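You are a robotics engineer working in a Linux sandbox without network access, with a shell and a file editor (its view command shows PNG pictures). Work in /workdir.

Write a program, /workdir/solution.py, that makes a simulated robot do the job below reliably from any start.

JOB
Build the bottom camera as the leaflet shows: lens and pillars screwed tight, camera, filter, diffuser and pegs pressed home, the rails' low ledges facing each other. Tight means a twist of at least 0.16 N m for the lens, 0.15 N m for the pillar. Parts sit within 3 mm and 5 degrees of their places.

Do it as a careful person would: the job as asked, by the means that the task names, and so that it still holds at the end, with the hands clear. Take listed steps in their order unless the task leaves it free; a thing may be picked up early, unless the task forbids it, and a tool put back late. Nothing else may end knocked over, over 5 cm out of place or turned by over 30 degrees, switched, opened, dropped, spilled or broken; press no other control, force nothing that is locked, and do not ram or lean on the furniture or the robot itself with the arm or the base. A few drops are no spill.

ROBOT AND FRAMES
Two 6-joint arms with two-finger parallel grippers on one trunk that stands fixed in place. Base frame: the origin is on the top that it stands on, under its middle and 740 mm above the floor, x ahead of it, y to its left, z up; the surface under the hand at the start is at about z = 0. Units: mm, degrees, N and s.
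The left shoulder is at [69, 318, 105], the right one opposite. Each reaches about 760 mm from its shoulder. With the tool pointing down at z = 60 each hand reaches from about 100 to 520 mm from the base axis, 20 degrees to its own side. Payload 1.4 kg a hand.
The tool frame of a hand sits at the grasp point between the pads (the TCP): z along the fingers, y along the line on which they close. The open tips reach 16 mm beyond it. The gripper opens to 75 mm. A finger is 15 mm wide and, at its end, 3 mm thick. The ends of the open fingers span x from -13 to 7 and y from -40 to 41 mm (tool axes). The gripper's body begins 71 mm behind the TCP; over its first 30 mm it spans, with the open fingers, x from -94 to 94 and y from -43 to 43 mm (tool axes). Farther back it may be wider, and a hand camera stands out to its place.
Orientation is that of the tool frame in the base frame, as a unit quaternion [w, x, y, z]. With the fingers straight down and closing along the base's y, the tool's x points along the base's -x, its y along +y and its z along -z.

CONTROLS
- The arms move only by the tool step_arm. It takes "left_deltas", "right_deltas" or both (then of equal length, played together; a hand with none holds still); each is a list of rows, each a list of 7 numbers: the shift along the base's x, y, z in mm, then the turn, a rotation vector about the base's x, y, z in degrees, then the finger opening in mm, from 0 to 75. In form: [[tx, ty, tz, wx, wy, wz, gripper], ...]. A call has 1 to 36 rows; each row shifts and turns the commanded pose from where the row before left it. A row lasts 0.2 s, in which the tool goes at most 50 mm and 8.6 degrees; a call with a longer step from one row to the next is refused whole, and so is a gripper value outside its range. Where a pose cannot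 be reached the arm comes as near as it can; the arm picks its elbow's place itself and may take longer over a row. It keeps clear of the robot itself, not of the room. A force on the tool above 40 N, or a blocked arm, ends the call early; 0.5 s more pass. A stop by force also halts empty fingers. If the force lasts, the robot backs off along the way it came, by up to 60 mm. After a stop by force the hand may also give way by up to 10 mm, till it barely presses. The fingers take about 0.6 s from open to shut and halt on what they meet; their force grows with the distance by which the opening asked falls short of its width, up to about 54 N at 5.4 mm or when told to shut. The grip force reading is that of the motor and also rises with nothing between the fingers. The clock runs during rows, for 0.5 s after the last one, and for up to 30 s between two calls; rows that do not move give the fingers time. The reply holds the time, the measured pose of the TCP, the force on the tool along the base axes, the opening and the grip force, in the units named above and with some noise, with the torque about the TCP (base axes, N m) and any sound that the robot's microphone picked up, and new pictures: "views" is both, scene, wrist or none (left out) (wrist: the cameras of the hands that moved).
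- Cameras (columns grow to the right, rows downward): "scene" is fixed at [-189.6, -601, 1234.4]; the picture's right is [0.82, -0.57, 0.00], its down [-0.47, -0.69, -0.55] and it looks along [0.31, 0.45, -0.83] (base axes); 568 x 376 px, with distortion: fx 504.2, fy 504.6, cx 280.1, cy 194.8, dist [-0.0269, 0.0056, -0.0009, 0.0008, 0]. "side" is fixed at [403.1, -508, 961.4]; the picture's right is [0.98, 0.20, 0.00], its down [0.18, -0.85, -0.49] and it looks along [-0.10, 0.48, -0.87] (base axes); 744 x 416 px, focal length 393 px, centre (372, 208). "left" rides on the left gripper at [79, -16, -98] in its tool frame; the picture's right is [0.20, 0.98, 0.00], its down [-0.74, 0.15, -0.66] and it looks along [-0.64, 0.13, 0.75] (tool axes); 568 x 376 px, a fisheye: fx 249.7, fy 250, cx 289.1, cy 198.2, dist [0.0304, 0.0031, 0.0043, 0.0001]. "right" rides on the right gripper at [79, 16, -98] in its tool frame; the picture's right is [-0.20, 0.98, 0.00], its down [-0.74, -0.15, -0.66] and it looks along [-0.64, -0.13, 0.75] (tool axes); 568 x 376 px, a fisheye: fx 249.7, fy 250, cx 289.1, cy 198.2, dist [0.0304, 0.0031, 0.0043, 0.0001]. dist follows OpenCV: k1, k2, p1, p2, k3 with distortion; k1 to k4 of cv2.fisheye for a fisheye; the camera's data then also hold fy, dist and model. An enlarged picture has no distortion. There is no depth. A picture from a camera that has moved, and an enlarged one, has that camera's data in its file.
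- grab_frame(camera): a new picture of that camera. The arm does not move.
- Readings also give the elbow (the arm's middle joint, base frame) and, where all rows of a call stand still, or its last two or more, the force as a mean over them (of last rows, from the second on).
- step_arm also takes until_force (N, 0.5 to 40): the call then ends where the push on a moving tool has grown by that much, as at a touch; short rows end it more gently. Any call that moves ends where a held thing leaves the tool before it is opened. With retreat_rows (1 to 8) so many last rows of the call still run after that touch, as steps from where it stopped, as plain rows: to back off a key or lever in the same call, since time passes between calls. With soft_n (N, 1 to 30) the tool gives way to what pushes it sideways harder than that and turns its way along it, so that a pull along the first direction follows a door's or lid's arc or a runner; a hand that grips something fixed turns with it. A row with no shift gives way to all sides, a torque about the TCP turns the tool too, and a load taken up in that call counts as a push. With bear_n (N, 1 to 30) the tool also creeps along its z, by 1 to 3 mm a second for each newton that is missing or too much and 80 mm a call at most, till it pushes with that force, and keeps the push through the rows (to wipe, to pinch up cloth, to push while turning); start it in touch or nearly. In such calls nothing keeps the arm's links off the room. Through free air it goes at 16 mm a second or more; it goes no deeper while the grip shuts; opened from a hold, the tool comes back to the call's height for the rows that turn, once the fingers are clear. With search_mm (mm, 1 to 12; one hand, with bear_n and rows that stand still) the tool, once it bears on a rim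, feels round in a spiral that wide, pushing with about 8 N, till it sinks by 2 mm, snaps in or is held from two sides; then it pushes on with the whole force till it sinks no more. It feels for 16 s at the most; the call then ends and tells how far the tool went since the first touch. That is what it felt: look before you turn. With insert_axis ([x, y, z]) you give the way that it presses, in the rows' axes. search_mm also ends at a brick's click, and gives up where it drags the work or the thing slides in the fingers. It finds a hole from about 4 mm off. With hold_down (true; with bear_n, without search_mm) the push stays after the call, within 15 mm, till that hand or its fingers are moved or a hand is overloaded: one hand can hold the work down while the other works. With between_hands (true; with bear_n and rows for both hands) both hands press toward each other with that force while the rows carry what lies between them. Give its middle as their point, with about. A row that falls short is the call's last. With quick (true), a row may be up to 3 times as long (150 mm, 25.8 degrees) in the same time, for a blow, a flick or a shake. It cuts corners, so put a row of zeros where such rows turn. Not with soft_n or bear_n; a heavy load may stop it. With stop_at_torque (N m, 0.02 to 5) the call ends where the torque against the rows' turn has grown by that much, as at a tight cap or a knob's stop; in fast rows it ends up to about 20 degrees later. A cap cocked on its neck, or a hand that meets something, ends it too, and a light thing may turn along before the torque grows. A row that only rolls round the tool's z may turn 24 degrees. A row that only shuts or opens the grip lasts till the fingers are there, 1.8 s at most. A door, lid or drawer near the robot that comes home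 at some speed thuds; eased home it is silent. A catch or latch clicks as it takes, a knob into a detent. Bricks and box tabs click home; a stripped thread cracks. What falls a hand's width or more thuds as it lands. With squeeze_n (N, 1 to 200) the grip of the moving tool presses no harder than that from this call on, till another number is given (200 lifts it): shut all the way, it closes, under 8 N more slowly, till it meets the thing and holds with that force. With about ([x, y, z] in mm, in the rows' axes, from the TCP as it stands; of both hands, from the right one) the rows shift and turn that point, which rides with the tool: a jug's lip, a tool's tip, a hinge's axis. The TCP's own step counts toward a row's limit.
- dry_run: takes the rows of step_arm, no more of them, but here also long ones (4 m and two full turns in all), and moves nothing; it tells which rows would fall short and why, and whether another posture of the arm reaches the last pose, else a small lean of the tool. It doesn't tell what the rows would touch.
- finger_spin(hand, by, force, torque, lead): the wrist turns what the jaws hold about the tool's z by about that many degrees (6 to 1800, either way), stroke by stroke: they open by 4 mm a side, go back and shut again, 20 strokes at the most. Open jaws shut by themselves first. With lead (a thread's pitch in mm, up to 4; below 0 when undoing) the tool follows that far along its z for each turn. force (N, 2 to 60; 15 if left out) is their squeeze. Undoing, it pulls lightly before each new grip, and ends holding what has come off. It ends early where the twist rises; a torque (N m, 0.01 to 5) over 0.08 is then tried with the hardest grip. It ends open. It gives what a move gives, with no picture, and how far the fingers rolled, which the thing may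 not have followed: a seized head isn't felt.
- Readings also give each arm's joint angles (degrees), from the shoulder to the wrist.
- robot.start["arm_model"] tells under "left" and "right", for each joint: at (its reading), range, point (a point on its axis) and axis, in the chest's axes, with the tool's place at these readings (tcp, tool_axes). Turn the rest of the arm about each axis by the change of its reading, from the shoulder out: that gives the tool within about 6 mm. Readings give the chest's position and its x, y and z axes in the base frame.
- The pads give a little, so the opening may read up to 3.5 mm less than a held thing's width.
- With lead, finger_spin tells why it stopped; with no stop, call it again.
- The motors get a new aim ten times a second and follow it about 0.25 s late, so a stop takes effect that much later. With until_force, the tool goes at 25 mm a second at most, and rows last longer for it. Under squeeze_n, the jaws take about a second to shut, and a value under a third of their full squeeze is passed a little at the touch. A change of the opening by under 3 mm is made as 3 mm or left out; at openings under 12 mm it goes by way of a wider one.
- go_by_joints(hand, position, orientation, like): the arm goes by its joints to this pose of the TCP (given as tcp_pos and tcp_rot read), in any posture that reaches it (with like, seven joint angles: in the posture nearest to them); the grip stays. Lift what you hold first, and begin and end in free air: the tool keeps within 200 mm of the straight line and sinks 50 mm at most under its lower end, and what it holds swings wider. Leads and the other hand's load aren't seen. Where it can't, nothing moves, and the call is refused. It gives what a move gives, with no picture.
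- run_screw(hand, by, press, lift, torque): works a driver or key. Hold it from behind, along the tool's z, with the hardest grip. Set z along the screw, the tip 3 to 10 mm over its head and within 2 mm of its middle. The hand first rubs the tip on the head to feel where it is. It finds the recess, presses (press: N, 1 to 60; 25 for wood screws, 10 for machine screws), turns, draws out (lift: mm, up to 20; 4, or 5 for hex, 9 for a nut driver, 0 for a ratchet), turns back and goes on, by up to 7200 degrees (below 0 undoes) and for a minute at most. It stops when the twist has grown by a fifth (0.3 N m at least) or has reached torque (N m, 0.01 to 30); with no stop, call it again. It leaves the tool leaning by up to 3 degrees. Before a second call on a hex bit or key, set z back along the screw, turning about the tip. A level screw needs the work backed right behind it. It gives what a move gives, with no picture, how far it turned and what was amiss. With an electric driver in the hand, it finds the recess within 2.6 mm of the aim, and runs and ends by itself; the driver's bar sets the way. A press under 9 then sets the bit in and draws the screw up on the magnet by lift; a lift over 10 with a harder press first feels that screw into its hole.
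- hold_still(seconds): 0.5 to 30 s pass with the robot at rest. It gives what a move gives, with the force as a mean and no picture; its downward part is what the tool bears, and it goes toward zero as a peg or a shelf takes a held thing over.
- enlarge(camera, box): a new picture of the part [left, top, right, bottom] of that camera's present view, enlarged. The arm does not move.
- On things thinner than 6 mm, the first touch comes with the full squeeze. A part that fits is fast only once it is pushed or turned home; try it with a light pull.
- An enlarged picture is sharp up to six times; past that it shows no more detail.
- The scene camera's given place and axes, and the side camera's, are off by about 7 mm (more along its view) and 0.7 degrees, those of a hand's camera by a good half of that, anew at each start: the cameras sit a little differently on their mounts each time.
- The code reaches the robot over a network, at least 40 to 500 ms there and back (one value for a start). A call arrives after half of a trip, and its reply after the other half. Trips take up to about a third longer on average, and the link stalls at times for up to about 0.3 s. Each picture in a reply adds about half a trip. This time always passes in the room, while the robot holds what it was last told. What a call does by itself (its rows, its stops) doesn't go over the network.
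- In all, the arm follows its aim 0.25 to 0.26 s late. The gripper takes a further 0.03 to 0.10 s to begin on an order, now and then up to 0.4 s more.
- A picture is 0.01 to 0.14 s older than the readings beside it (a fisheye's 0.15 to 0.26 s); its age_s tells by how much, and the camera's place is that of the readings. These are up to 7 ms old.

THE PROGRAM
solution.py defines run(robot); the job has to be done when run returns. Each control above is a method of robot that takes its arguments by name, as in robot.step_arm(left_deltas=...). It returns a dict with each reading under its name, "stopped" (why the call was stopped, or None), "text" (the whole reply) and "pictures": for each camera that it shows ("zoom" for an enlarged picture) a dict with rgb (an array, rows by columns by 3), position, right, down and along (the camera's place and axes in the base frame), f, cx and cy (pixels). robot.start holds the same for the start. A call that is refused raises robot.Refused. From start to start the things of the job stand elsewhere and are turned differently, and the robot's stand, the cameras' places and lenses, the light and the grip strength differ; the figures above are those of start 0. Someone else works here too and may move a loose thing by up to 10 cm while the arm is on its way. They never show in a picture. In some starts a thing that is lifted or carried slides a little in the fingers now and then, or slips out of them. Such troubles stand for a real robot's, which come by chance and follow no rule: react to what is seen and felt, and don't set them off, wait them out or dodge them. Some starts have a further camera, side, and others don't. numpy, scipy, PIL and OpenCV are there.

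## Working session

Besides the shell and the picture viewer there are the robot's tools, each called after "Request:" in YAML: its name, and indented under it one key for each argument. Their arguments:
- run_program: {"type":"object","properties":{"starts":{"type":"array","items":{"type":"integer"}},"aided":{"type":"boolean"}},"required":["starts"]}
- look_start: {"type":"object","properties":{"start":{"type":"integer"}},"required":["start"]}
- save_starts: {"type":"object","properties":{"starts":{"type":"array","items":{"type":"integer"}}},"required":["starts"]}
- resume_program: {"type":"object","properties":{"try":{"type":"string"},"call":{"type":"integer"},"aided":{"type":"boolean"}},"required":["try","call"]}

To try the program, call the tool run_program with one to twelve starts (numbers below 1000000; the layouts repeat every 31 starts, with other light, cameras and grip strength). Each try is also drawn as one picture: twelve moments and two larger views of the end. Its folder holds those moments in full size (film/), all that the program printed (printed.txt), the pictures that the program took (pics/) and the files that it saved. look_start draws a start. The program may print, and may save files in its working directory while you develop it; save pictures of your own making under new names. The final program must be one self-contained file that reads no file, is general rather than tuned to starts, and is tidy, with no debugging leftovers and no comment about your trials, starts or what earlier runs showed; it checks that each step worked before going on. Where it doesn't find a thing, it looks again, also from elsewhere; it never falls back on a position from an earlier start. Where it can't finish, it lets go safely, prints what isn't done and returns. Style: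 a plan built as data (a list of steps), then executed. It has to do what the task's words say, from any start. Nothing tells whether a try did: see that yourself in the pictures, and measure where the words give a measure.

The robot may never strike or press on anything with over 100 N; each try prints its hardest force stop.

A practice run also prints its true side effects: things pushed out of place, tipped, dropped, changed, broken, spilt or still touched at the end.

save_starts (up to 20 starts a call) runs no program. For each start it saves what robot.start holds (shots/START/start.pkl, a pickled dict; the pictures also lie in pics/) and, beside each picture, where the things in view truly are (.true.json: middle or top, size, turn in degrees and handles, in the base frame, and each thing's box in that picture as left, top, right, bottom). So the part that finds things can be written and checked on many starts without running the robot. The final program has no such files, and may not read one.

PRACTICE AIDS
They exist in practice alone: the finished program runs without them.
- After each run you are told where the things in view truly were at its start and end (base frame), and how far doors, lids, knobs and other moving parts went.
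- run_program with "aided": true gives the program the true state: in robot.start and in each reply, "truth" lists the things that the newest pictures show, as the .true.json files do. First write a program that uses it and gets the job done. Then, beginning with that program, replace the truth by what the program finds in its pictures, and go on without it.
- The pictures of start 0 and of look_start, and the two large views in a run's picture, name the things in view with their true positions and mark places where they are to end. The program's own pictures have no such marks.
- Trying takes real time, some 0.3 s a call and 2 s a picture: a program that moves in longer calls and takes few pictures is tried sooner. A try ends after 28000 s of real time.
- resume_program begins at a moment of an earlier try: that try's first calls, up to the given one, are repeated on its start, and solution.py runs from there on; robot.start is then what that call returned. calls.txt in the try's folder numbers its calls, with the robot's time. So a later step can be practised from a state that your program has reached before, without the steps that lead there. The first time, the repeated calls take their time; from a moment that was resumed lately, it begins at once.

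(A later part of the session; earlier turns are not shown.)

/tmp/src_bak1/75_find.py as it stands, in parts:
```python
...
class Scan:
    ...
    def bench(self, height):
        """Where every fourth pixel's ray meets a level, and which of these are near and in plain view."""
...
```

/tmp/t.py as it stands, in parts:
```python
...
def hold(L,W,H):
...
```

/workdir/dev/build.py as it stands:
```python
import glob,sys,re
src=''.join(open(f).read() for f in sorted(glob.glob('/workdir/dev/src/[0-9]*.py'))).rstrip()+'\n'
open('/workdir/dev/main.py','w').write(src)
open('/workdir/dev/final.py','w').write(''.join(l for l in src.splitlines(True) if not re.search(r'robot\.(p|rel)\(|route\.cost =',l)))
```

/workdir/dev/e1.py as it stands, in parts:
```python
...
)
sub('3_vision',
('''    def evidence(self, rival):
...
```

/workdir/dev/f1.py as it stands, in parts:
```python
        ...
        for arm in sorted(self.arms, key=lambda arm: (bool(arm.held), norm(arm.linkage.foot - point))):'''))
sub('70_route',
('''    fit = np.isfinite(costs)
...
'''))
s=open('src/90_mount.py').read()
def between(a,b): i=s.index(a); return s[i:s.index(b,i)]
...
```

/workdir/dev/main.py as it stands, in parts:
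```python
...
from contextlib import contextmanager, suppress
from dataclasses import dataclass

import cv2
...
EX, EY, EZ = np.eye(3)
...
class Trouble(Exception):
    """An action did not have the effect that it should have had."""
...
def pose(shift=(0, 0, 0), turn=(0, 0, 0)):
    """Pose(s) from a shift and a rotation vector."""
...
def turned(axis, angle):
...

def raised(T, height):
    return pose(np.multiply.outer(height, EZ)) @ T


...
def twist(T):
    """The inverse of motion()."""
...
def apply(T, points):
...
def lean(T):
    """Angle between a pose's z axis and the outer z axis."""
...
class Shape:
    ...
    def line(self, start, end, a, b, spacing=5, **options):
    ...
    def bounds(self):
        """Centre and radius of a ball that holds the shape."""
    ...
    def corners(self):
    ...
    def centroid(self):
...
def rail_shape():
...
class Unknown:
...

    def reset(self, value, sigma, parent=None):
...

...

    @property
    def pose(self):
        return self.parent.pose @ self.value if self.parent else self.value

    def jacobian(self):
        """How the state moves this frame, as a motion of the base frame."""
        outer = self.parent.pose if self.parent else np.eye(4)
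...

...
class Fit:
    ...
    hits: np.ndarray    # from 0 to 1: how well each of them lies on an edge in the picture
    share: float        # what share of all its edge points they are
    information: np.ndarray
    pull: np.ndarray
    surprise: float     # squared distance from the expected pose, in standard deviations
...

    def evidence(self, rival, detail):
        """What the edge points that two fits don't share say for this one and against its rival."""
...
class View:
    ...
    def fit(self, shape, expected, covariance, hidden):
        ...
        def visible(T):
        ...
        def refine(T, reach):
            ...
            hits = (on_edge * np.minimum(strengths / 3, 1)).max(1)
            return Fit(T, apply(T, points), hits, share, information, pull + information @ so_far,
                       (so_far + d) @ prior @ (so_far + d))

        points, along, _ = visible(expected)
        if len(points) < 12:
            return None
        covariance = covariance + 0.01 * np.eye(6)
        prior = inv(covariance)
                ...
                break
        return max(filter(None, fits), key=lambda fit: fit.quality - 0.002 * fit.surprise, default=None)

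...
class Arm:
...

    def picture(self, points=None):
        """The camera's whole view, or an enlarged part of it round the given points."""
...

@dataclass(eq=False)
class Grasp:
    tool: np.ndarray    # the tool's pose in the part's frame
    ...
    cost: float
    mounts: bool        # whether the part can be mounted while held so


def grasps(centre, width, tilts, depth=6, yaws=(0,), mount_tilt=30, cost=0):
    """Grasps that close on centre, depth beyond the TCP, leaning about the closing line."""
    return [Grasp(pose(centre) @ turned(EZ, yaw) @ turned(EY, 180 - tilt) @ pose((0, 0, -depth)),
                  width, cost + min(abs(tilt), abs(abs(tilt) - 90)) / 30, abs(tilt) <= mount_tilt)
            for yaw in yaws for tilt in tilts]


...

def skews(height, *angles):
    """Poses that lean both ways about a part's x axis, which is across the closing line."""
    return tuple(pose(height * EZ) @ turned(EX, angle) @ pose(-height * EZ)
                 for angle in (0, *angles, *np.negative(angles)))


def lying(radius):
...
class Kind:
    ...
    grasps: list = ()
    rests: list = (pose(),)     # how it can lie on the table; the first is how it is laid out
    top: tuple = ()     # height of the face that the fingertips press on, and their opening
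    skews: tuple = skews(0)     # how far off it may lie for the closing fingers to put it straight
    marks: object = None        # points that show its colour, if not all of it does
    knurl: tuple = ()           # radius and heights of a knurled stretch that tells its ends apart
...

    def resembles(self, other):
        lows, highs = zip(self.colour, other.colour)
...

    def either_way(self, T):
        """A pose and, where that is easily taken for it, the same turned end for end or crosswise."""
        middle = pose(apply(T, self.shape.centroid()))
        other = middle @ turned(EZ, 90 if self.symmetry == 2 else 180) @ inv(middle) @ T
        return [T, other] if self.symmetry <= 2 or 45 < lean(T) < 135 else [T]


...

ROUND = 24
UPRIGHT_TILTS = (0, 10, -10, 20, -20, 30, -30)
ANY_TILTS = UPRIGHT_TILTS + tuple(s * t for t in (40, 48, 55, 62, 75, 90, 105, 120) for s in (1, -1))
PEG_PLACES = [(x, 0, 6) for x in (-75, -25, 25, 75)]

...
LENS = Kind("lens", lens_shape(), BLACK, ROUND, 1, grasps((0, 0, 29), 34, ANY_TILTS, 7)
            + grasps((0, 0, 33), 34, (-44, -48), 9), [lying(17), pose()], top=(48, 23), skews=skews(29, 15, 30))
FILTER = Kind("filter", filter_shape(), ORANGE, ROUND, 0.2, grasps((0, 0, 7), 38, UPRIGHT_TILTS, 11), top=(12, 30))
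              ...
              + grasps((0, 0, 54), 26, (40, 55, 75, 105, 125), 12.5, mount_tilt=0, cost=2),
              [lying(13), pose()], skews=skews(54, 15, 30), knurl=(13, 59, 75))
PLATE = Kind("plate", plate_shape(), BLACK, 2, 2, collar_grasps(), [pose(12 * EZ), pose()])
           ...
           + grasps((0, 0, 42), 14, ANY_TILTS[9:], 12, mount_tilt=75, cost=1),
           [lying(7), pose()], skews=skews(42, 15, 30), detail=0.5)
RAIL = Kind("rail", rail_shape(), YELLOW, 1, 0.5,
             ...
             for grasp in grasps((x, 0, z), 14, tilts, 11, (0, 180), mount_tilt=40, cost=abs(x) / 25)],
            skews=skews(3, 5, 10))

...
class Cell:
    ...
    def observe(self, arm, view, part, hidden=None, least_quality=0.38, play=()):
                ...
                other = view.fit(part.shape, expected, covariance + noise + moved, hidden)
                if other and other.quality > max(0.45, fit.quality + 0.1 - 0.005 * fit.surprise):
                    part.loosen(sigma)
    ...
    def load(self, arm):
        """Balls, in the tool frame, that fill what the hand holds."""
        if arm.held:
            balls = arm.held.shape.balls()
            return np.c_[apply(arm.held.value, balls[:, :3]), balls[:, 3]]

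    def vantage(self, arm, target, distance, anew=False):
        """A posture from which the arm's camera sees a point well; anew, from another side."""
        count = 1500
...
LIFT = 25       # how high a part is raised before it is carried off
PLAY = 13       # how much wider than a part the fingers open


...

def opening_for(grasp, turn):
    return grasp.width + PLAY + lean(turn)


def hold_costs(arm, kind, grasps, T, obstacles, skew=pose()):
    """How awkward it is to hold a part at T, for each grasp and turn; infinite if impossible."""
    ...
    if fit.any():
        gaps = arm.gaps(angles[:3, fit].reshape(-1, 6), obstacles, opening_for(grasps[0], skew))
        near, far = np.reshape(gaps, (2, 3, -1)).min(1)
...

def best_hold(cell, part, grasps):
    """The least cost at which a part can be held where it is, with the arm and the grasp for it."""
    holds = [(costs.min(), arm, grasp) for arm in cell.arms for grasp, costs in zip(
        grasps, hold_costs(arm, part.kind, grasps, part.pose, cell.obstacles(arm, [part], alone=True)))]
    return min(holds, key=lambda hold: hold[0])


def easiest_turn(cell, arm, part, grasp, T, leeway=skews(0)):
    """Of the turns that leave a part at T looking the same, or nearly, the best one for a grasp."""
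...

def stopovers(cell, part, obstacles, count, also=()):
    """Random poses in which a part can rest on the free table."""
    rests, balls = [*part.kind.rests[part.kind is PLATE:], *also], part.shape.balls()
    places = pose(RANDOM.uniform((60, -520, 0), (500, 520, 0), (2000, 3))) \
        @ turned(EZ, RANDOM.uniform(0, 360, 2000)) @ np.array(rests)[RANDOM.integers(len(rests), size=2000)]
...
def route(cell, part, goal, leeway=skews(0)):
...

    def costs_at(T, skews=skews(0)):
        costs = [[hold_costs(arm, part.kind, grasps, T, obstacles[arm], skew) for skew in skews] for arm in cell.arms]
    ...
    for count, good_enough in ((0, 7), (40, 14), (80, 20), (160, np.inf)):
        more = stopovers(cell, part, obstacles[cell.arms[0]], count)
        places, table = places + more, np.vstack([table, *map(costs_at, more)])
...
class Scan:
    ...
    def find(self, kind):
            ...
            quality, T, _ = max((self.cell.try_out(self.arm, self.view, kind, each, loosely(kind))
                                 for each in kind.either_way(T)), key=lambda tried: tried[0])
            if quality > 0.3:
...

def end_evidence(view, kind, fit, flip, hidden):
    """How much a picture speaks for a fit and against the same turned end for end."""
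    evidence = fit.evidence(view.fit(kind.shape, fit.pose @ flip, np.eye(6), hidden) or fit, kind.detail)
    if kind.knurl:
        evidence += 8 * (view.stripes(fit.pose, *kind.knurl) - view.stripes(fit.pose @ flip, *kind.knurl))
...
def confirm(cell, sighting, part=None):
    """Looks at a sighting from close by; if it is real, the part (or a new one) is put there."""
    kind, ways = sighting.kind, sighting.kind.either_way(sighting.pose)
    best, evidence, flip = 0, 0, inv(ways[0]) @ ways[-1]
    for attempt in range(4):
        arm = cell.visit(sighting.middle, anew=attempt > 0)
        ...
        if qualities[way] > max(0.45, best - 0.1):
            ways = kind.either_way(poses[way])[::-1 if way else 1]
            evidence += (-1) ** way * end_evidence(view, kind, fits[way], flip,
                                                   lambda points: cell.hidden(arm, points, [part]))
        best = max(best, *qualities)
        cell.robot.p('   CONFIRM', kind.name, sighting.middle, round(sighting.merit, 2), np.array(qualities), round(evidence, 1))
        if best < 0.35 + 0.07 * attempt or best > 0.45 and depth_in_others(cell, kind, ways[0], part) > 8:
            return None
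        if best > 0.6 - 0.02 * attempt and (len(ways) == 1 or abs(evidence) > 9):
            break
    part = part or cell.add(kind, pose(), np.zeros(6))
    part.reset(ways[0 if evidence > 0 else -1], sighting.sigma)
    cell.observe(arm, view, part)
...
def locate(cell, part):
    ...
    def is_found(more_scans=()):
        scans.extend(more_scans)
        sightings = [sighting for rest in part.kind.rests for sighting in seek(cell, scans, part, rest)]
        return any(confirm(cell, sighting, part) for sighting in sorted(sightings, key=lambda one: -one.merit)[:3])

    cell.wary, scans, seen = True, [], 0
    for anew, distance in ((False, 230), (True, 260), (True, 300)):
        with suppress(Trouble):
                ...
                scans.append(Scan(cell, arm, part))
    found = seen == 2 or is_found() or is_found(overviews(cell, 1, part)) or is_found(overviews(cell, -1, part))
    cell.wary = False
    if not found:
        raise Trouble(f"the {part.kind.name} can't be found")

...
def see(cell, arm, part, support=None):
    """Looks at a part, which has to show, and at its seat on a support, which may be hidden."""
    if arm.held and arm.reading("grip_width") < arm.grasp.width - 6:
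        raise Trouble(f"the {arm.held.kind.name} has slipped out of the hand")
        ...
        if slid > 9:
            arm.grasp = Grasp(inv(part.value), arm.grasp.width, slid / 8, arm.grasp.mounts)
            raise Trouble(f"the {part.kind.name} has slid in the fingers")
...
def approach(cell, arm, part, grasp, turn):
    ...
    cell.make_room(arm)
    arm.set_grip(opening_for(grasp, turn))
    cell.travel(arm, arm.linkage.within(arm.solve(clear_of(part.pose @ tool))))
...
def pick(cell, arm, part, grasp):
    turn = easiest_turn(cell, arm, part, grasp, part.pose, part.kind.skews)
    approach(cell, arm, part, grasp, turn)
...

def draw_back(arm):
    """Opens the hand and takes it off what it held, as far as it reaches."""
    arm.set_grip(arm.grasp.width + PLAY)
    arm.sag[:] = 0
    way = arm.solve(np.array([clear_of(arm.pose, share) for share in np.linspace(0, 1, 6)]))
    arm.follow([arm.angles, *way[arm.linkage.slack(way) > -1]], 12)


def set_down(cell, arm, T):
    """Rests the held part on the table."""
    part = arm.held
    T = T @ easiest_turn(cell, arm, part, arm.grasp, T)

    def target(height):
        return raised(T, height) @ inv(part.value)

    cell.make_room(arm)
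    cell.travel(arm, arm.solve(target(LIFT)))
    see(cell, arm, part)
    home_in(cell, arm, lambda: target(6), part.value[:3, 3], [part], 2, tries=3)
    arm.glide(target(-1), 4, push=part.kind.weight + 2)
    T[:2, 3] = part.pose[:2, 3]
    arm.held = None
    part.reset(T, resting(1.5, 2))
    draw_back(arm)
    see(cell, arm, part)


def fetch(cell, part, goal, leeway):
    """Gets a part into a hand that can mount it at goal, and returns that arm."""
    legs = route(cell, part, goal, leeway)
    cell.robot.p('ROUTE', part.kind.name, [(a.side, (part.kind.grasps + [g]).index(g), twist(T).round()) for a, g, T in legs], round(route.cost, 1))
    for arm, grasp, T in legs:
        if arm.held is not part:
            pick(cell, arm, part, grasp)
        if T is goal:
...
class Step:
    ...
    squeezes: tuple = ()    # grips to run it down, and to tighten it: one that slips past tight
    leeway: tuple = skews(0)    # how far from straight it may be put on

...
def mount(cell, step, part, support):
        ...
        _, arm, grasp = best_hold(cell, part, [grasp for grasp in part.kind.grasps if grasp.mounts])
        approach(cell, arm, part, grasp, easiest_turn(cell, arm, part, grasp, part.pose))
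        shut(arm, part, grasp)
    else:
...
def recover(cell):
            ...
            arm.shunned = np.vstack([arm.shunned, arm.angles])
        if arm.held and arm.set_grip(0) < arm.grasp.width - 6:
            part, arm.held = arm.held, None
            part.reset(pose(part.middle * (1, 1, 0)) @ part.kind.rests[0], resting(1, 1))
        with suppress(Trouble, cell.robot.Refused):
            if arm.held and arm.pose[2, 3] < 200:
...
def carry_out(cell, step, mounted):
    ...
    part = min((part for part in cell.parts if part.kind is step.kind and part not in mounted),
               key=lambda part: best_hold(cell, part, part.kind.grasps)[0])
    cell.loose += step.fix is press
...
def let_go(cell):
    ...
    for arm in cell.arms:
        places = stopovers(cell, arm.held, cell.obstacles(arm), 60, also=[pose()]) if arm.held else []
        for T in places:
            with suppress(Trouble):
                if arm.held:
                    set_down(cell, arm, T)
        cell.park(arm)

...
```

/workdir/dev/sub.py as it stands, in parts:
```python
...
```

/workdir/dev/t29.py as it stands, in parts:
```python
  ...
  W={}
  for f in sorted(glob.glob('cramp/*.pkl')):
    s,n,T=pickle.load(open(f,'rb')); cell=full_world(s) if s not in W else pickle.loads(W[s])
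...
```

```bash
cd /workdir/dev; cp -r src src_pre_f3; cat > f3.py <<'EOF'
from sub import sub
sub('1_geo',
('from dataclasses import dataclass\n','from dataclasses import dataclass, replace\n'),
('''def raised(T, height):''','''def about(point, axis, angle):
    return pose(point) @ turned(axis, angle) @ pose(np.negative(point))


def raised(T, height):'''))
sub('3_vision',
('''    share: float        # what share of all its edge points they are
''','''    share: float        # what share of all its edge points they are
    cover: float        # and of as many as were expected in view
'''),
('''    def evidence(self, rival, detail):''','''    @property
    def merit(self):
        """The quality, less what is owed to having few points in view."""
        return 0.25 + (self.quality - 0.25) * min(1, self.cover)

    def evidence(self, rival, detail):'''),
('''            return Fit(T, apply(T, points), hits, share, information, pull + information @ so_far,
                       (so_far + d) @ prior @ (so_far + d))

        points, along, _ = visible(expected)
        if len(points) < 12:
            return None
''','''            return Fit(T, apply(T, points), hits, share, len(points) / count, information,
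                       pull + information @ so_far, (so_far + d) @ prior @ (so_far + d))

        points, along, _ = visible(expected)
        if (count := len(points)) < 12:
            return None
'''),
('key=lambda fit: fit.quality - 0.002 * fit.surprise','key=lambda fit: fit.merit - 0.002 * fit.surprise'))
sub('4_arm',
('''    def picture(self, points=None):''','''    def is_empty(self):
        return self.reading("grip_width") < max(self.grasp.width - 6, 2)

    def picture(self, points=None):'''))
sub('5_parts',
('''    mounts: bool        # whether the part can be mounted while held so

''','''    mounts: bool        # whether the part can be mounted while held so
    play: float = 13    # how much wider than the part the fingers open
    lay: object = None  # for a spare grasp, the pose in which the part is let go again

    @property
    def opening(self):
        return self.width + self.play

'''),
('''def skews(height, *angles):
    """Poses that lean both ways about a part's x axis, which is across the closing line."""
    return tuple(pose(height * EZ) @ turned(EX, angle) @ pose(-height * EZ)
                 for angle in (0, *angles, *np.negative(angles)))
''','''def spares(found, turn, lay):
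    """Grasps, turned within the part's frame, that only serve to move it to where the usual ones fit."""
    return [Grasp(turn @ grasp.tool, grasp.width, grasp.cost + SPARE_COST, False, 7, lay) for grasp in found]


def righting_grasps(roll):
    """Grasps of a rail that has rolled over; let go at a lean, it drops back by a quarter turn."""
    side, lay = np.sin(np.radians(roll)).round(), turned(EX, roll - 58 * np.sign(roll))
    lay = raised(lay, 1 - apply(lay, rail_shape().corners())[:, 2].min())
    centres, width = ([(x, -5 * side, 4.5) for x in (-67, 67)], 10) if side else ([(x, 0, -2.5) for x in (-67, 67)], 14)
    return spares([grasp for centre in centres for grasp in grasps(centre, width, (0, 15, -15), 11.5, (0, 180))],
                  turned(EX, -roll), lay)


def skews(height, *angles):
    """Poses that lean both ways about a part's x axis, which is across the closing line."""
    return about(height * EZ, EX, (0, *angles, *np.negative(angles)))
'''),
('''    top: tuple = ()     # height of the face that the fingertips press on, and their opening
    skews: tuple = skews(0)     # how far off it may lie for the closing fingers to put it straight
''','''    falls: list = ()    # how else it may come to rest after a fall
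    rolls: list = (pose(),)     # and rolled over how, looking much the same
    spares: list = ()
    top: tuple = ()     # height of the face that the fingertips press on, and their opening
    skews: list = (pose(),)     # how far off it may lie for the closing fingers to put it straight
'''),
('''    def either_way(self, T):
        """A pose and, where that is easily taken for it, the same turned end for end or crosswise."""
        middle = pose(apply(T, self.shape.centroid()))
        other = middle @ turned(EZ, 90 if self.symmetry == 2 else 180) @ inv(middle) @ T
        return [T, other] if self.symmetry <= 2 or 45 < lean(T) < 135 else [T]
''','''    def lookalikes(self, T, fallen=False):
        """A pose and those that are easily taken for it: end for end, crosswise, or rolled over."""
        if self.symmetry > 2 and 45 < lean(T) < 135:
            return T @ about(self.shape.centroid(), EX, (0, 180))
        turns = turned(EZ, (0, 180 / self.symmetry) if self.symmetry <= 2 else (0,))
        return np.vstack([T @ roll @ turns for roll in (self.rolls if fallen else self.rolls[:1])])

    def is_usual(self, T):
        return np.abs(lean(T)[:, None] - lean(np.array(self.rests))).min(1) < 30
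'''),
('''ROUND = 24
''','''ROUND = 24
SPARE_COST = 10
'''),
('''PEG_PLACES = ''','''LYING_TILTS = tuple(s * t for t in (35, 50, 70, 90, 110, 130, 145) for s in (1, -1))
PEG_PLACES = '''),
('''[lying(17), pose()], top=(48, 23), skews=skews(29, 15, 30))''',
 '''[lying(17), pose()], [pose(7.5 * EZ, 38.7 * EY)],
            about(24 * EZ, EX, (0, 180)), top=(48, 23), skews=skews(29, 15, 30))'''),
('''              [lying(13), pose()], skews=skews(54, 15, 30), knurl=(13, 59, 75))''',
 '''              [lying(13), pose()], skews=skews(54, 15, 30), knurl=(13, 59, 75),
              spares=spares(grasps((0, 0, 15), 26, LYING_TILTS, 12) + grasps((0, 0, 89), 7, LYING_TILTS, 10, cost=1),
                            pose(), lying(13)))'''),
('''           [lying(7), pose()], skews=skews(42, 15, 30), detail=0.5)''',
 '''           [lying(7), pose()], skews=skews(42, 15, 30), detail=0.5,
           spares=spares(grasps((0, 33.5, 0), 68, (0,), 11, (0, 180)), turned(EX, 90), lying(7)))'''),
('''            skews=skews(3, 5, 10))''','''            rolls=about(7.5 * EZ, EX, (0, 90, 180, 270)), skews=skews(3, 5, 10),
            spares=[grasp for roll in (90, -90, -180) for grasp in righting_grasps(roll)])'''),
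('''    @property
    def middle(self):
        return apply(self.pose, self.shape.bounds()[0])
''','''    def lose(self):
        """Notes that the part has fallen, to somewhere below."""
        self.reset(pose(self.middle * (1, 1, 0)) @ self.kind.rests[0], resting(1, 1))

    @property
    def middle(self):
        return apply(self.pose, self.shape.bounds()[0])
'''))
sub('6_world',
('if other and other.quality > max(0.45, fit.quality + 0.1 - 0.005 * fit.surprise):',
 'if other and other.quality > 0.45 and other.merit > fit.merit + 0.1 - 0.005 * fit.surprise:'))
sub('70_route',
('''PLAY = 13       # how much wider than a part the fingers open
''',''),
('''def opening_for(grasp, turn):
    return grasp.width + PLAY + lean(turn)


''',''),
('obstacles, opening_for(grasps[0], skew))','obstacles, grasps[0].opening + lean(skew))'),
('''def best_hold(cell, part, grasps):
    """The least cost at which a part can be held where it is, with the arm and the grasp for it."""
    holds = [(costs.min(), arm, grasp) for arm in cell.arms for grasp, costs in zip(
        grasps, hold_costs(arm, part.kind, grasps, part.pose, cell.obstacles(arm, [part], alone=True)))]
    return min(holds, key=lambda hold: hold[0])
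''','''def best_hold(cell, part, grasps, leeway=STRAIGHT):
    """The least cost at which a part can be held where it is, with the arm and the grasp for it."""
    holds = [(np.inf, None, None)]
    for arm, width, skew in itertools.product(cell.arms, {grasp.width for grasp in grasps}, leeway):
        alike = [grasp for grasp in grasps if grasp.width == width]
        costs = hold_costs(arm, part.kind, alike, part.pose, cell.obstacles(arm, [part], alone=True), skew).min(1)
        holds.append((costs.min(), arm, alike[costs.argmin()]))
    return min(holds, key=lambda hold: hold[0])
'''),
('leeway=skews(0)','leeway=STRAIGHT'),('skews=skews(0)','skews=STRAIGHT'),
('''def stopovers(cell, part, obstacles, count, also=()):
    """Random poses in which a part can rest on the free table."""
    rests, balls = [*part.kind.rests[part.kind is PLATE:], *also], part.shape.balls()
''','''def stopovers(cell, part, rests, obstacles, count):
    """Random poses in which a part can rest on the free table."""
    balls = part.shape.balls()
'''),
('more = stopovers(cell, part, obstacles[cell.arms[0]], count)','more = stopovers(cell, part, part.kind.rests[part.kind is PLATE:], obstacles[cell.arms[0]], count)'))
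sub('5_parts',('''    rolls: list = (pose(),) ''','''    rolls: list = STRAIGHT  '''),('''    skews: list = (pose(),) ''','''    skews: list = STRAIGHT  '''),
('''    rests: list = (pose(),) ''','''    rests: list = STRAIGHT  '''),
('''@dataclass(eq=False)
class Grasp:''','''STRAIGHT = (pose(),)
SPARE_COST = 10


@dataclass(eq=False)
class Grasp:'''),('''ROUND = 24
SPARE_COST = 10
''','''ROUND = 24
'''))
sub('75_find',
('for each in kind.either_way(T))','for each in kind.lookalikes(T))'),
('''def end_evidence(view, kind, fit, flip, hidden):
    """How much a picture speaks for a fit and against the same turned end for end."""
    evidence = fit.evidence(view.fit(kind.shape, fit.pose @ flip, np.eye(6), hidden) or fit, kind.detail)
''','''def evidence_against(view, kind, fit, flip, hidden):
    """How much a picture speaks for a fit and against the same flipped."""
    if np.allclose(flip, pose()):
        return 0
    evidence = fit.evidence(view.fit(kind.shape, fit.pose @ flip, np.eye(6), hidden) or fit, kind.detail)
'''),
('''    kind, ways = sighting.kind, sighting.kind.either_way(sighting.pose)
    best, evidence, flip = 0, 0, inv(ways[0]) @ ways[-1]
''','''    kind, ways = sighting.kind, sighting.kind.lookalikes(sighting.pose, fallen=part is not None)
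    best, doubts = 0, 4.0 * ~kind.is_usual(ways)
'''),
('''            ways = kind.either_way(poses[way])[::-1 if way else 1]
            evidence += (-1) ** way * end_evidence(view, kind, fits[way], flip,
                                                   lambda points: cell.hidden(arm, points, [part]))
''','''            flips = inv(ways[way]) @ ways
            ways = poses[way] @ flips
            doubts += [evidence_against(view, kind, fits[way], flip, lambda points: cell.hidden(arm, points, [part]))
                       for flip in flips]
'''),
('np.array(qualities), round(evidence, 1))','np.array(qualities), doubts)'),
('(len(ways) == 1 or abs(evidence) > 9)','(doubts < doubts.min() + 9).sum() == 1'),
('part.reset(ways[0 if evidence > 0 else -1], sighting.sigma)','part.reset(ways[doubts.argmin()], sighting.sigma)'),
('''        sightings = [sighting for rest in part.kind.rests for sighting in seek(cell, scans, part, rest)]
        return any(confirm(cell, sighting, part) for sighting in sorted(sightings, key=lambda one: -one.merit)[:3])

    cell.wary, scans, seen = True, [], 0
''','''        sightings = [sighting for rest in (*kind.rests, *kind.falls) for sighting in seek(cell, scans, part, rest)]
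        return any(confirm(cell, sighting, part) for sighting in sorted(sightings, key=lambda one: -one.merit)[:5])

    def is_as_known():
        return part.parent or kind is BASE or confirm(cell, Sighting(kind, part.pose, resting(2, 2), 1), part)

    cell.wary, kind, scans, seen = True, part.kind, [], 0
'''),
('''    found = seen == 2 or is_found() or is_found(overviews(cell, 1, part)) or is_found(overviews(cell, -1, part))
''','''    found = seen == 2 and is_as_known() or is_found() or any(is_found(overviews(cell, side, part)) for side in (1, -1))
'''),
('''        raise Trouble(f"the {part.kind.name} can't be found")''','''        raise Trouble(f"the {kind.name} can't be found")'''))
sub('8_hand',
('if arm.held and arm.reading("grip_width") < arm.grasp.width - 6:','if arm.held and arm.is_empty():'),
('arm.grasp = Grasp(inv(part.value), arm.grasp.width, slid / 8, arm.grasp.mounts)','arm.grasp = replace(arm.grasp, tool=inv(part.value), cost=slid / 8)'),
('arm.set_grip(opening_for(grasp, turn))','arm.set_grip(grasp.opening + lean(turn))'),
('turn = easiest_turn(cell, arm, part, grasp, part.pose, part.kind.skews)','turn = easiest_turn(cell, arm, part, grasp, part.pose, part.kind.skews if grasp.lay is None else STRAIGHT)'),
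('arm.set_grip(arm.grasp.width + PLAY)','arm.set_grip(arm.grasp.opening)'),
('''    draw_back(arm)
    see(cell, arm, part)


def fetch(cell, part, goal, leeway):
    """Gets a part into a hand that can mount it at goal, and returns that arm."""
''','''    draw_back(arm)


def put_aside(cell, arm, rests):
    """Rests the held part on the table where that is easiest."""
    part, obstacles = arm.held, cell.obstacles(arm, alone=True)
    places = stopovers(cell, part, rests, obstacles, 200)
    if not places:
        raise Trouble(f"there is no room for the {part.kind.name}")
    set_down(cell, arm, min(places, key=lambda T: hold_costs(arm, part.kind, [arm.grasp], T, obstacles).min()))


def free_up(cell, part):
    """Moves a part that lies too cramped for its usual grasps, or rolled over, till they can take it."""
    for _ in range(4):
        if part.parent not in cell.arms:
            usual = best_hold(cell, part, part.kind.grasps, part.kind.skews)[0]
            cost, arm, grasp = best_hold(cell, part, part.kind.spares if usual > SPARE_COST else ())
            if usual <= cost:
                return
            cell.robot.p('SPARE', part.kind.name, round(usual, 1), round(cost, 1), part.kind.spares.index(grasp))
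            pick(cell, arm, part, grasp)
        arm = part.parent
        if arm.grasp.lay is None:
            return
        put_aside(cell, arm, [arm.grasp.lay])
        if not part.kind.is_usual(part.pose):
            part.lose()
        locate(cell, part)


def fetch(cell, part, goal, leeway):
    """Gets a part into a hand that can mount it at goal, and returns that arm."""
    free_up(cell, part)
'''),
('''        set_down(cell, arm, T)

''','''        set_down(cell, arm, T)
        see(cell, arm, part)

'''))
sub('5_parts',('''        return np.abs(lean(T)[:, None] - lean(np.array(self.rests))).min(1) < 30''','''        return np.abs(lean(T)[..., None] - lean(np.array(self.rests))).min(-1) < 25'''))
sub('90_mount',
('leeway: tuple = skews(0)  ','leeway: list = STRAIGHT   '),
('arm.set_grip(arm.grasp.width + PLAY)','arm.set_grip(arm.grasp.opening)'),
('grasp.width + PLAY','grasp.opening'),
('''        approach(cell, arm, part, grasp, easiest_turn(cell, arm, part, grasp, part.pose))
''','''        if not arm:
            raise Trouble(f"the {part.kind.name} can't be held in its seat")
        approach(cell, arm, part, grasp, easiest_turn(cell, arm, part, grasp, part.pose))
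'''),
('''        if arm.held and arm.set_grip(0) < arm.grasp.width - 6:
            part, arm.held = arm.held, None
            part.reset(pose(part.middle * (1, 1, 0)) @ part.kind.rests[0], resting(1, 1))
''','''        if arm.held:
            arm.set_grip(0)
            if arm.is_empty():
                arm.held.lose()
                arm.held = None
'''),
('key=lambda part: best_hold(cell, part, part.kind.grasps)[0])','key=lambda part: best_hold(cell, part, part.kind.grasps, part.kind.skews)[0])'),
('''        places = stopovers(cell, arm.held, cell.obstacles(arm), 60, also=[pose()]) if arm.held else []
        for T in places:
            with suppress(Trouble):
                if arm.held:
                    set_down(cell, arm, T)
''','''        for _ in range(5):
            with suppress(Trouble):
                if arm.held:
                    put_aside(cell, arm, arm.held.kind.rests[arm.held.kind is PLATE:])
'''))
EOF
python f3.py && python build.py && grep -n "PLAY\|either_way\|skews(0)" main.py; python -c "import final"; for s in 0 3; do python t2.py $s; done
```

```text
0 15 cam1:0 len2:14a232/0 fil1:2 pil2:9a225/0 pil2:8a232/0 pil2:12a240/0 pil2:8a232/0 pla1:2 rin1:6 dif1:3 peg1:2 peg1:2 peg1:2 rai1:6 rai2:14
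3 21 cam1:1 len3:14a240/0 fil1:3 pil2:8a240/0 pil2:9a247/0 pil2:8a240/0 pil2:15a232/0 pla1:2 rin1:5 dif1:3 peg1:2 peg1:3 peg1:3 rai1:6 rai1:12
```

```bash
cd /workdir/dev; cat > f4.py <<'EOF'
from sub import sub
sub('5_parts',('''    def resembles(self, other):''','''    @property
    def stands(self):
        """The rests in which it touches the table, so that it can be set down in them."""
        return [rest for rest in self.rests if apply(rest, self.shape.corners())[:, 2].min() < 1]

    def resembles(self, other):'''))
sub('70_route',('part.kind.rests[part.kind is PLATE:]','part.kind.stands'))
sub('90_mount',('arm.held.kind.rests[arm.held.kind is PLATE:]','arm.held.kind.stands'))
EOF
python f4.py; python build.py
cat > t30.py <<'EOF'
from t28 import *
import glob
def lay_cost(cell,p,arm,g):
    ob=cell.obstacles(arm,[p],alone=True); P=stopovers(cell,p,[g.lay],ob,200); c=np.array([hold_costs(arm,p.kind,[g],T,ob).min() for T in P])
    return len(P),int(np.isfinite(c).sum()),round(float(c.min()),1)
if sys.argv[1]=='cramp':
  for f in sorted(glob.glob('cramp/*.pkl'))[::3]:
    s,n,T=pickle.load(open(f,'rb')); cell=full_world(s); done=[]
    for step in PLAN:
        c=[p for p in cell.parts if p.kind is step.kind and p not in done]
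        if not c: continue
        p=c[0]; done.append(p)
        if len(done)==n: break
        p.reset(step.place,resting(1,1),part(cell,step.on.name))
    p.reset(T,resting(1,1)); t0=time.process_time()
    u=best_hold(cell,p,p.kind.grasps,p.kind.skews)[0]; c,a,g=best_hold(cell,p,p.kind.spares)
    print(f[6:-4],p.kind.name,round(u,1),round(c,1),a and (p.kind.spares.index(g),lay_cost(cell,p,a,g)),round(time.process_time()-t0,1),flush=True)
if sys.argv[1]=='rail':
  for s in range(8):
    cell=full_world(s)
    for p in [p for p in cell.parts if p.kind is RAIL]:
        home=p.pose; o=[]
        for r in RAIL.rolls[1:]:
            p.reset(home@r,resting(1,1)); u=best_hold(cell,p,p.kind.grasps,p.kind.skews)[0]; c,a,g=best_hold(cell,p,p.kind.spares)
            o.append((round(float(u),1),round(float(c),1),a and (p.kind.spares.index(g),lay_cost(cell,p,a,g))))
        p.reset(home,resting(1,1)); print(s,p.middle.round(),*o,flush=True)
if sys.argv[1]=='usual':
  for s in range(16):
    cell=full_world(s)
    print(s,[(p.kind.name[:3],round(float(u),1),round(float(best_hold(cell,p,p.kind.spares)[0]),1)) for p in cell.parts if p.kind.grasps and (u:=best_hold(cell,p,p.kind.grasps,p.kind.skews)[0])>6],flush=True)
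EOF
(python t30.py cramp > o1.txt 2>&1; python t30.py usual > o3.txt 2>&1) & python t30.py rail; wait; cat o1.txt o3.txt
```

```text
0 [193. 178.   8.] (inf, 10.0, (0, (200, 8, 19.9))) (inf, 10.0, (24, (200, 3, 18.1))) (inf, 10.0, (18, (200, 1, 18.9)))
0 [459.  91.   8.] (inf, 10.0, (0, (200, 4, 19.9))) (inf, 10.0, (24, (200, 4, 18.1))) (inf, 10.0, (12, (200, 6, 18.7)))
1 [435. 189.   8.] (inf, 10.0, (0, (200, 18, 18.4))) (inf, 10.0, (24, (200, 19, 18.2))) (inf, 10.0, (12, (200, 18, 18.5)))
1 [400.  46.   8.] (inf, 10.0, (9, (200, 24, 18.4))) (inf, 10.0, (33, (200, 31, 18.1))) (inf, 10.0, (21, (200, 18, 18.5)))
2 [434. 325.   8.] (inf, 10.0, (0, (200, 1, 30.7))) (inf, 10.0, (24, (200, 12, 18.1))) (inf, 10.0, (12, (200, 5, 19.6)))
2 [432.  60.   8.] (inf, 10.0, (0, (200, 10, 19.2))) (inf, 10.0, (24, (200, 24, 18.1))) (inf, 10.0, (12, (200, 17, 18.4)))
3 [496. 129.   8.] (inf, 10.4, (3, (200, 3, 18.5))) (inf, 10.4, (27, (200, 7, 18.6))) (inf, 10.3, (12, (200, 1, 18.5)))
3 [450.  63.   8.] (inf, 10.0, (0, (200, 3, 18.4))) (inf, 10.0, (24, (200, 8, 18.1))) (inf, 10.0, (12, (200, 5, 18.7)))
4 [ 478. -172.    8.] (inf, 10.0, (6, (200, 8, 18.4))) (inf, 10.0, (30, (200, 7, 18.1))) (inf, 10.0, (18, (200, 7, 18.4)))
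4 [ 473. -360.    8.] (inf, 10.0, (0, (200, 18, 18.5))) (inf, 10.0, (24, (200, 16, 18.4))) (inf, 10.0, (12, (200, 20, 18.4)))
5 [481.   4.   8.] (inf, 10.6, (10, (200, 6, 24.8))) (inf, 10.5, (34, (200, 10, 18.9))) (inf, 10.5, (22, (200, 6, 23.3)))
5 [ 205. -270.    8.] (inf, 10.0, (3, (200, 19, 19.0))) (inf, 10.0, (27, (200, 5, 19.7))) (inf, 10.0, (15, (200, 4, 20.0)))
6 [495. -64.   8.] (inf, 10.6, (10, (200, 13, 23.4))) (inf, 10.6, (34, (191, 9, 18.8))) (inf, 10.6, (22, (200, 5, 23.5)))
6 [ 145. -233.    8.] (inf, 10.5, (8, (200, 1, 24.2))) (inf, 10.5, (32, (199, 12, 19.4))) (inf, 10.5, (20, (193, 5, 22.2)))
7 [392. 307.   8.] (inf, 10.0, (3, (200, 0, inf))) (inf, 10.0, (27, (200, 4, 18.5))) (inf, 10.0, (15, (200, 3, 18.5)))
7 [509.  98.   8.] (inf, 11.9, (11, (200, 2, 21.5))) (inf, 11.4, (35, (200, 3, 21.1))) (inf, 11.0, (23, (200, 4, 22.3)))
0_13_0 peg inf inf None 0.3
10_13_0 peg inf 11.1 (1, (200, 113, 10.8)) 1.2
12_13_1 peg inf 10.8 (1, (200, 75, 10.8)) 1.1
14_12_1 peg inf 10.8 (0, (200, 95, 10.8)) 1.5
14_14_1 peg inf 13.4 (1, (200, 76, 10.8)) 1.5
15_14_0 peg inf 11.7 (1, (200, 66, 10.8)) 1.5
15_7_1 pillar inf inf None 0.2
1_12_1 peg inf 13.1 (0, (200, 68, 10.8)) 1.2
1_7_2 pillar inf 13.0 (20, (200, 101, 11.0)) 1.4
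2_14_0 peg inf 12.0 (0, (200, 85, 10.8)) 1.1
2_5_0 pillar inf 18.6 (19, (200, 59, 11.7)) 0.9
3_13_2 peg inf inf None 0.7
4_11_2 peg inf inf None 0.9
5_11_0 peg inf 15.0 (1, (200, 84, 10.8)) 1.5
5_14_1 peg inf 11.4 (0, (200, 74, 10.8)) 1.4
6_11_1 peg inf 10.8 (0, (200, 98, 10.8)) 1.4
7_12_1 peg inf 11.3 (0, (200, 78, 10.8)) 1.3
8_11_0 peg inf 12.7 (1, (200, 72, 10.8)) 1.3
9_14_0 peg inf 15.0 (1, (200, 101, 10.8)) 1.3
0 []
1 []
2 []
3 []
4 []
5 []
6 []
7 []
8 [('pil', 7.0, 13.9)]
9 []
10 []
11 [('len', 14.3, inf), ('pil', 15.7, inf)]
12 []
13 [('pil', 17.8, 16.1)]
14 []
15 [('pil', 11.5, 10.0)]
```

Request:
save_starts:
  starts: [16,17,18,19,20,21,22,23,24]

```text
shots/16: start.pkl, pics/000_scene.true.json, pics/000_right.true.json, pics/000_left.true.json, pics/000_side.true.json
shots/17: start.pkl, pics/000_scene.true.json, pics/000_right.true.json, pics/000_left.true.json, pics/000_side.true.json
shots/18: start.pkl, pics/000_scene.true.json, pics/000_right.true.json, pics/000_left.true.json, pics/000_side.true.json
shots/19: start.pkl, pics/000_scene.true.json, pics/000_right.true.json, pics/000_left.true.json, pics/000_side.true.json
shots/20: start.pkl, pics/000_scene.true.json, pics/000_right.true.json, pics/000_left.true.json, pics/000_side.true.json
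shots/21: start.pkl, pics/000_scene.true.json, pics/000_right.true.json, pics/000_left.true.json, pics/000_side.true.json
shots/22: start.pkl, pics/000_scene.true.json, pics/000_right.true.json, pics/000_left.true.json, pics/000_side.true.json
shots/23: start.pkl, pics/000_scene.true.json, pics/000_right.true.json, pics/000_left.true.json, pics/000_side.true.json
shots/24: start.pkl, pics/000_scene.true.json, pics/000_right.true.json, pics/000_left.true.json, pics/000_side.true.json
```

```bash
cd /workdir/dev; python - <<'EOF'
from sub import sub
sub('8_hand',('places = stopovers(cell, part, rests, obstacles, 200)','places = stopovers(cell, part, rests, obstacles, 500)'))
EOF
python build.py; (python t2.py 16 17 18 19 20 > o1.txt 2>&1 &  python t2.py 21 22 23 24 > o2.txt 2>&1; wait); cat o1.txt o2.txt
```

```text
16 28 cam1:0 len2:11a240/0 fil1:2 pil2:8a232/0 pil2:8a240/0 pil2:10a240/0 pil2:9a232/0 pla1:1 rin1:3 dif1:3 peg1:3 peg1:4 peg1:2 rai1:7 rai1:7
17 29 cam1:0 len3:14a232/0 fil1:2 pil2:9a60/9 pil2:12a240/0 pil2:8a232/0 pil2:8a240/0 pla1:1 rin1:3 dif1:2 peg1:3 peg1:2 peg1:2 rai2:11 rai1:9
18 30 cam1:3 len3:15a232/0 fil1:2 pil2:9a217/9 pil2:9a232/0 pil2:8a232/0 pil2:14a232/0 pla1:2 rin1:5 dif1:2 peg1:2 peg1:2 peg1:2 rai2:12 rai1:11
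19 42 cam1:3 len3:16a225/9 fil1:3 pil2:10a232/0 pil2:10a217/9 pil3:15a225/9 pil2:9a232/0 pla1:2 rin1:5 dif1:2 peg1:2 peg1:3 peg1:3 rai2:20 raiFAIL(-+)
20 43 cam1:1 len3:20a240/0 fil1:2 pil2:11a232/0 pil2:11a247/0 pil2:10a240/0 pil3:19a232/0 pla1:1 rin2:11 dif1:3 peg1:4 peg1:2 peg1:2 rai1:9 rai1:14
21 35 cam1:0 len2:12a225/0 fil1:4 pil2:8a232/0 pil3:14a240/0 pil3:16a240/0 pil3:25a232/0 pla1:2 rin1:5 dif1:3 peg1:3 peg1:3 peg1:2 rai1:5 rai2:14
22 29 cam1:1 len3:15a232/0 fil1:3 pil3:13a232/0 pil2:10a232/0 pil3:13a232/0 pil2:8a240/0 pla1:1 rin1:3 dif1:2 peg1:2 peg1:3 peg1:3 rai1:4 rai1:6
23 39 cam1:1 len2:9a232/0 filFAIL(-+) pil2:9a232/0 pil3:14a232/0 pil2:8a232/0 pil2:10a240/0 pla1:1 rin1:4 dif1:2 peg1:2 peg1:2 peg1:3 rai1:5 rai2:14
24 34 cam1:1 len2:14a240/0 fil1:2 pil3:13a232/0 pil2:8a247/0 pil3:13a232/0 pil3:16a232/0 pla1:1 rin1:6 dif1:3 peg1:2 peg1:2 peg1:2 rai1:4 rai1:8
```

```bash
cd /workdir/dev; cat > t31.py <<'EOF'
from t2 import *
for s,K in ((19,RAIL),(23,FILTER)):
    cell=world(s); print(s,'bench',twist(cell.bench.pose),[(p.kind.name,p.middle.round()[:2].tolist()) for p in cell.parts])
    for p in [p for p in cell.parts if p.kind is K]:
        print(p.middle,twist(p.pose)[5],best_hold(cell,p,K.grasps,K.skews)[0])
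        for arm in cell.arms:
            print(arm.side,'dist',norm((p.middle-arm.linkage.foot)[:2]))
            ob=cell.obstacles(arm,[p],alone=True)
            for g in K.grasps:
                tools=p.pose@K.turns@g.tool; an=arm.solve(np.array([tools,clear_of(tools,.35),clear_of(tools),raised(tools,LIFT)])); sl=arm.linkage.slack(an[[0,3]]).min(0)
                i=sl.argmax()
                if sl[i]>-15:
                    near,far=arm.gaps(an[:3,i],ob,g.opening); print('  ',K.grasps.index(g),round(180-lean(g.tool)),'slack',sl[i].round(1),an[0,i].round(),near.round(1),far.round(1))
EOF
python t31.py; cd ..; python mont.py 2,744,416 shots/19/pics/000_side.png shots/23/pics/000_side.png shots/19/pics/000_scene.png shots/23/pics/000_scene.png
```

```text
19 bench [738.1 -89.    0.    0.    0.   -0.3] [('base', [366.0, -12.0]), ('plate', [216.0, -331.0]), ('ring light', [303.0, -573.0]), ('rail', [473.0, 11.0]), ('rail', [584.0, -312.0]), ('camera', [86.0, 115.0]), ('lens', [363.0, 406.0]), ('filter', [145.0, -73.0]), ('pillar', [263.0, -155.0]), ('pillar', [167.0, 164.0]), ('pillar', [226.0, 50.0]), ('pillar', [527.0, 320.0]), ('diffuser', [552.0, -444.0]), ('peg', [423.0, 298.0]), ('peg', [413.0, 249.0]), ('peg', [402.0, 200.0])]
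[473.  11.   8.] -89.99999999999999 2.3126847342585317
left dist 504.13074692980194
   3 20 slack 14.3 [-33.  38. -40.  13. -17.  55.] [ 1.8 17.  30. ] [30. 30. 30.]
   5 30 slack 29.1 [-30.  45. -54.  25. -26.  56.] [ 1.2 15.6 27.8] [30.  28.1 30. ]
   7 0 slack -2.7 [ -31.   38.  -40.    2.    0. -121.] [ 3.5 18.9 30. ] [30. 30. 30.]
   9 10 slack 0.2 [ -27.   44.  -53.   14.   -9. -118.] [ 2.9 18.5 30. ] [30.  30.  29.2]
   11 20 slack 2.3 [ -24.   47.  -63.   24.  -18. -116.] [ 2.5 17.3 30. ] [29.4 30.  30. ]
   13 30 slack 3.6 [ -21.   49.  -70.   34.  -28. -114.] [ 2.2 15.1 28.8] [29.5 30.  30. ]
   14 38 slack 37.7 [-27.  49. -62.  33. -33.  57.] [ 4.2 17.9 28.7] [30. 30. 30.]
   17 10 slack 12.1 [-32.  38. -39.   6.  -8.  57.] [ 2.6 18.2 30. ] [30. 30. 30.]
   19 20 slack 23.0 [-29.  45. -51.  17. -17.  60.] [ 1.8 17.  30. ] [29.3 27.6 27.5]
   21 30 slack 32.2 [-25.  49. -61.  26. -27.  61.] [ 1.2 15.6 27.8] [23.8 22.4 24.9]
   23 0 slack 1.8 [ -26.   44.  -51.    7.    0. -116.] [ 3.5 18.9 30. ] [30. 30. 30.]
   24 10 slack -2.0 [ -30.   38.  -38.   -4.    9. -120.] [ 2.6 18.2 30. ] [30. 30. 30.]
   25 10 slack 5.0 [ -23.   48.  -60.   16.   -9. -113.] [ 2.9 18.5 30. ] [30. 30. 30.]
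   27 20 slack 7.5 [ -19.   50.  -68.   24.  -19. -111.] [ 2.5 17.3 30. ] [30. 30. 30.]
   29 30 slack 9.4 [ -16.   51.  -74.   32.  -29. -109.] [ 2.2 15.1 25.9] [27.1 24.4 20.3]
   30 38 slack 38.5 [-23.  52. -67.  32. -35.  62.] [ 4.2 17.9 28.7] [21.9 21.2 21.8]
   35 20 slack -10.3 [-37.  29. -23.   6. -16.  51.] [ 1.8 17.  30. ] [30. 30. 30.]
   37 30 slack 18.1 [-34.  39. -43.  22. -24.  52.] [ 1.2 15.6 27.8] [26.3 30.  30. ]
   39 0 slack -11.6 [ -35.   28.  -22.   -6.    0. -125.] [ 3.5 18.9  nan] [30. 30. nan]
   41 10 slack -4.3 [ -32.   38.  -42.   10.   -8. -122.] [ 2.9 18.5 30. ] [30. 30. 30.]
   43 20 slack -2.5 [ -29.   43.  -55.   22.  -17. -121.] [ 2.5 17.3 30. ] [26.2 30.  28.3]
   45 30 slack -1.7 [ -26.   46.  -65.   34.  -27. -120.] [-0.5 12.7 28.6] [13.3 21.  30. ]
   46 38 slack 29.8 [-32.  44. -54.  32. -32.  52.] [ 4.2 17.9 28.7] [18.8 29.2 29.8]
right dist 516.9408186630264
   0 0 slack -4.9 [ 33.  34. -32.  -1.  -0. 123.] [ 3.5 18.9 30. ] [30. 30. 30.]
   2 10 slack -2.2 [ 30.  41. -48.  12.   9. 120.] [ 2.9 18.5 30. ] [30. 30. 30.]
   4 20 slack -0.3 [ 27.  45. -59.  23.  18. 118.] [ 2.5 17.3 30. ] [26.2 27.8 30. ]
   6 30 slack 0.8 [ 24.  47. -68.  34.  27. 117.] [-0.5 11.4 28.6] [10.4 21.  30. ]
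   10 20 slack 5.0 [ 35.  34. -33.  10.  16. -53.] [ 1.8 17.  30. ] [30. 30. 30.]
   12 30 slack 23.9 [ 32.  42. -49.  24.  25. -54.] [ 1.2 15.6 27.8] [24.1 30.  30. ]
   15 38 slack 33.9 [ 30.  46. -58.  33.  32. -54.] [ 4.2 17.9 28.7] [17.6 30.  30. ]
   18 10 slack -6.4 [ 34.  34. -35.   7.   8. 124.] [ 2.9 18.5 30. ] [30. 30. 30.]
   20 20 slack -4.9 [ 31.  40. -51.  21.  17. 123.] [ 2.5 17.3 30. ] [26.2 30.  30. ]
   22 30 slack -4.3 [ 29.  44. -62.  33.  26. 122.] [-0.5 13.9 28.6] [ 9.6 21.  30. ]
   28 30 slack 9.9 [ 36.  35. -36.  20.  24. -50.] [ 1.2 15.6 27.8] [21.8 30.  30. ]
   31 38 slack 24.4 [ 34.  41. -49.  31.  31. -49.] [ 4.2 17.9 28.7] [ 7.4 21.1 30. ]
   32 0 slack -0.6 [ 29.  41. -46.   5.  -0. 119.] [ 3.5 18.9 30. ] [30. 30. 30.]
   33 10 slack -4.2 [ 32.  33. -30.  -8.  -8. 122.] [ 2.6 18.2  nan] [30. 30. nan]
   34 10 slack 2.4 [ 25.  46. -57.  15.   9. 116.] [ 2.9 18.5 30. ] [28.  28.7 30. ]
   36 20 slack 4.7 [ 22.  49. -65.  24.  18. 113.] [ 2.5 17.3 30. ] [30. 30. 30.]
   38 30 slack 6.3 [ 19.  50. -72.  33.  28. 112.] [ 2.2 15.1 28.8] [26. 30. 30.]
   40 10 slack 2.1 [ 34.  33. -30.   3.   8. -55.] [ 2.6 18.2 30. ] [30. 30. 30.]
   42 20 slack 20.6 [ 31.  42. -46.  15.  17. -57.] [ 1.8 17.  30. ] [30. 30. 30.]
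   44 30 slack 31.9 [ 28.  47. -57.  25.  26. -59.] [ 1.2 15.6 27.8] [29.2 30.  30. ]
   47 38 slack 39.2 [ 25.  50. -64.  32.  34. -59.] [ 4.2 17.9 28.7] [30. 30. 30.]
[ 584. -312.    8.] -23.0 inf
left dist 805.7558004755535
right dist 524.1396855800941
   3 20 slack 12.2 [ -1.  37. -38.  20.  -8.  21.] [-27.8 -25.9 -22.2] [-29.8 -26.6 -23.7]
   5 30 slack 36.3 [  1.  48. -60.  40. -12.  21.] [-26.9 -26.1 -19.9] [-28.5 -21.6  -1.5]
   14 38 slack 49.8 [  2.  54. -73.  54. -15.  20.] [-26.3 -23.4 -15.4] [-16.   -4.6  16.6]
   17 10 slack 9.3 [ -0.  36. -36.   9.  -4.  23.] [-29.9 -21.5 -22.4] [-29.1 -29.5 -13.2]
   19 20 slack 33.7 [  1.  48. -58.  28.  -8.  23.] [-26.1 -25.3  -8. ] [-18.1  -8.1  10.3]
   21 30 slack 50.9 [  3.  57. -74.  45. -13.  23.] [-22.  -11.8   8.4] [ 1.5 12.4 30. ]
   30 38 slack 62.1 [  5.  62. -85.  58. -17.  22.] [-20.7  -9.3  11.9] [18.1 29.5 30. ]
   37 30 slack 16.1 [ -1.  37. -41.  32. -11.  19.] [-33.  -26.7 -21.7] [-30.4 -31.5 -23.5]
   46 38 slack 34.6 [  0.  46. -58.  49. -14.  19.] [-33.4 -29.8 -20.1] [-32.1 -29.2 -17.4]
23 bench [750.42 -11.55   0.     0.     0.     0.56] [('base', [275.0, -43.0]), ('plate', [313.0, -248.0]), ('ring light', [203.0, -506.0]), ('rail', [467.0, 41.0]), ('rail', [468.0, -220.0]), ('camera', [308.0, 98.0]), ('lens', [184.0, 152.0]), ('filter', [145.0, 318.0]), ('pillar', [271.0, 394.0]), ('pillar', [415.0, -72.0]), ('pillar', [292.0, 263.0]), ('pillar', [274.0, 341.0]), ('diffuser', [525.0, -459.0]), ('peg', [383.0, 239.0]), ('peg', [386.0, 189.0]), ('peg', [389.0, 139.0])]
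[145.   318.     5.85] -59.99999999999999 inf
left dist 86.88498144098322
   0 0 slack -12.3 [  35.  147. -145.   -2.    0. -130.] [-39.1 -39.1 -39.1] [-46.3 -42.3 -20. ]
   1 10 slack -14.3 [  18.  134. -141.    1.    7. -132.] [-39.8 -38.4 -35.8] [-45.2 -37.  -12.5]
   3 20 slack -10.9 [  22.  125. -139.    1.  -16.  129.] [-32.3 -32.8 -26.6] [-29.4 -28.2  -8.9]
   4 20 slack -14.6 [  46.  101. -133.   15.   -9.  -27.] [-5.9 -2.9  2.8] [10.5 10.4 18.9]
   5 30 slack -14.9 [  39.  118. -138.    0.  -23.  133.] [-25.1 -25.1 -21.2] [-21.9 -22.   -9.5]
   6 30 slack -13.0 [  14.   82. -122.   10.   -1.   -1.] [-7.6  2.7 28.5] [-6.8 -0.7 24.4]
right dist 623.8180824567368
```

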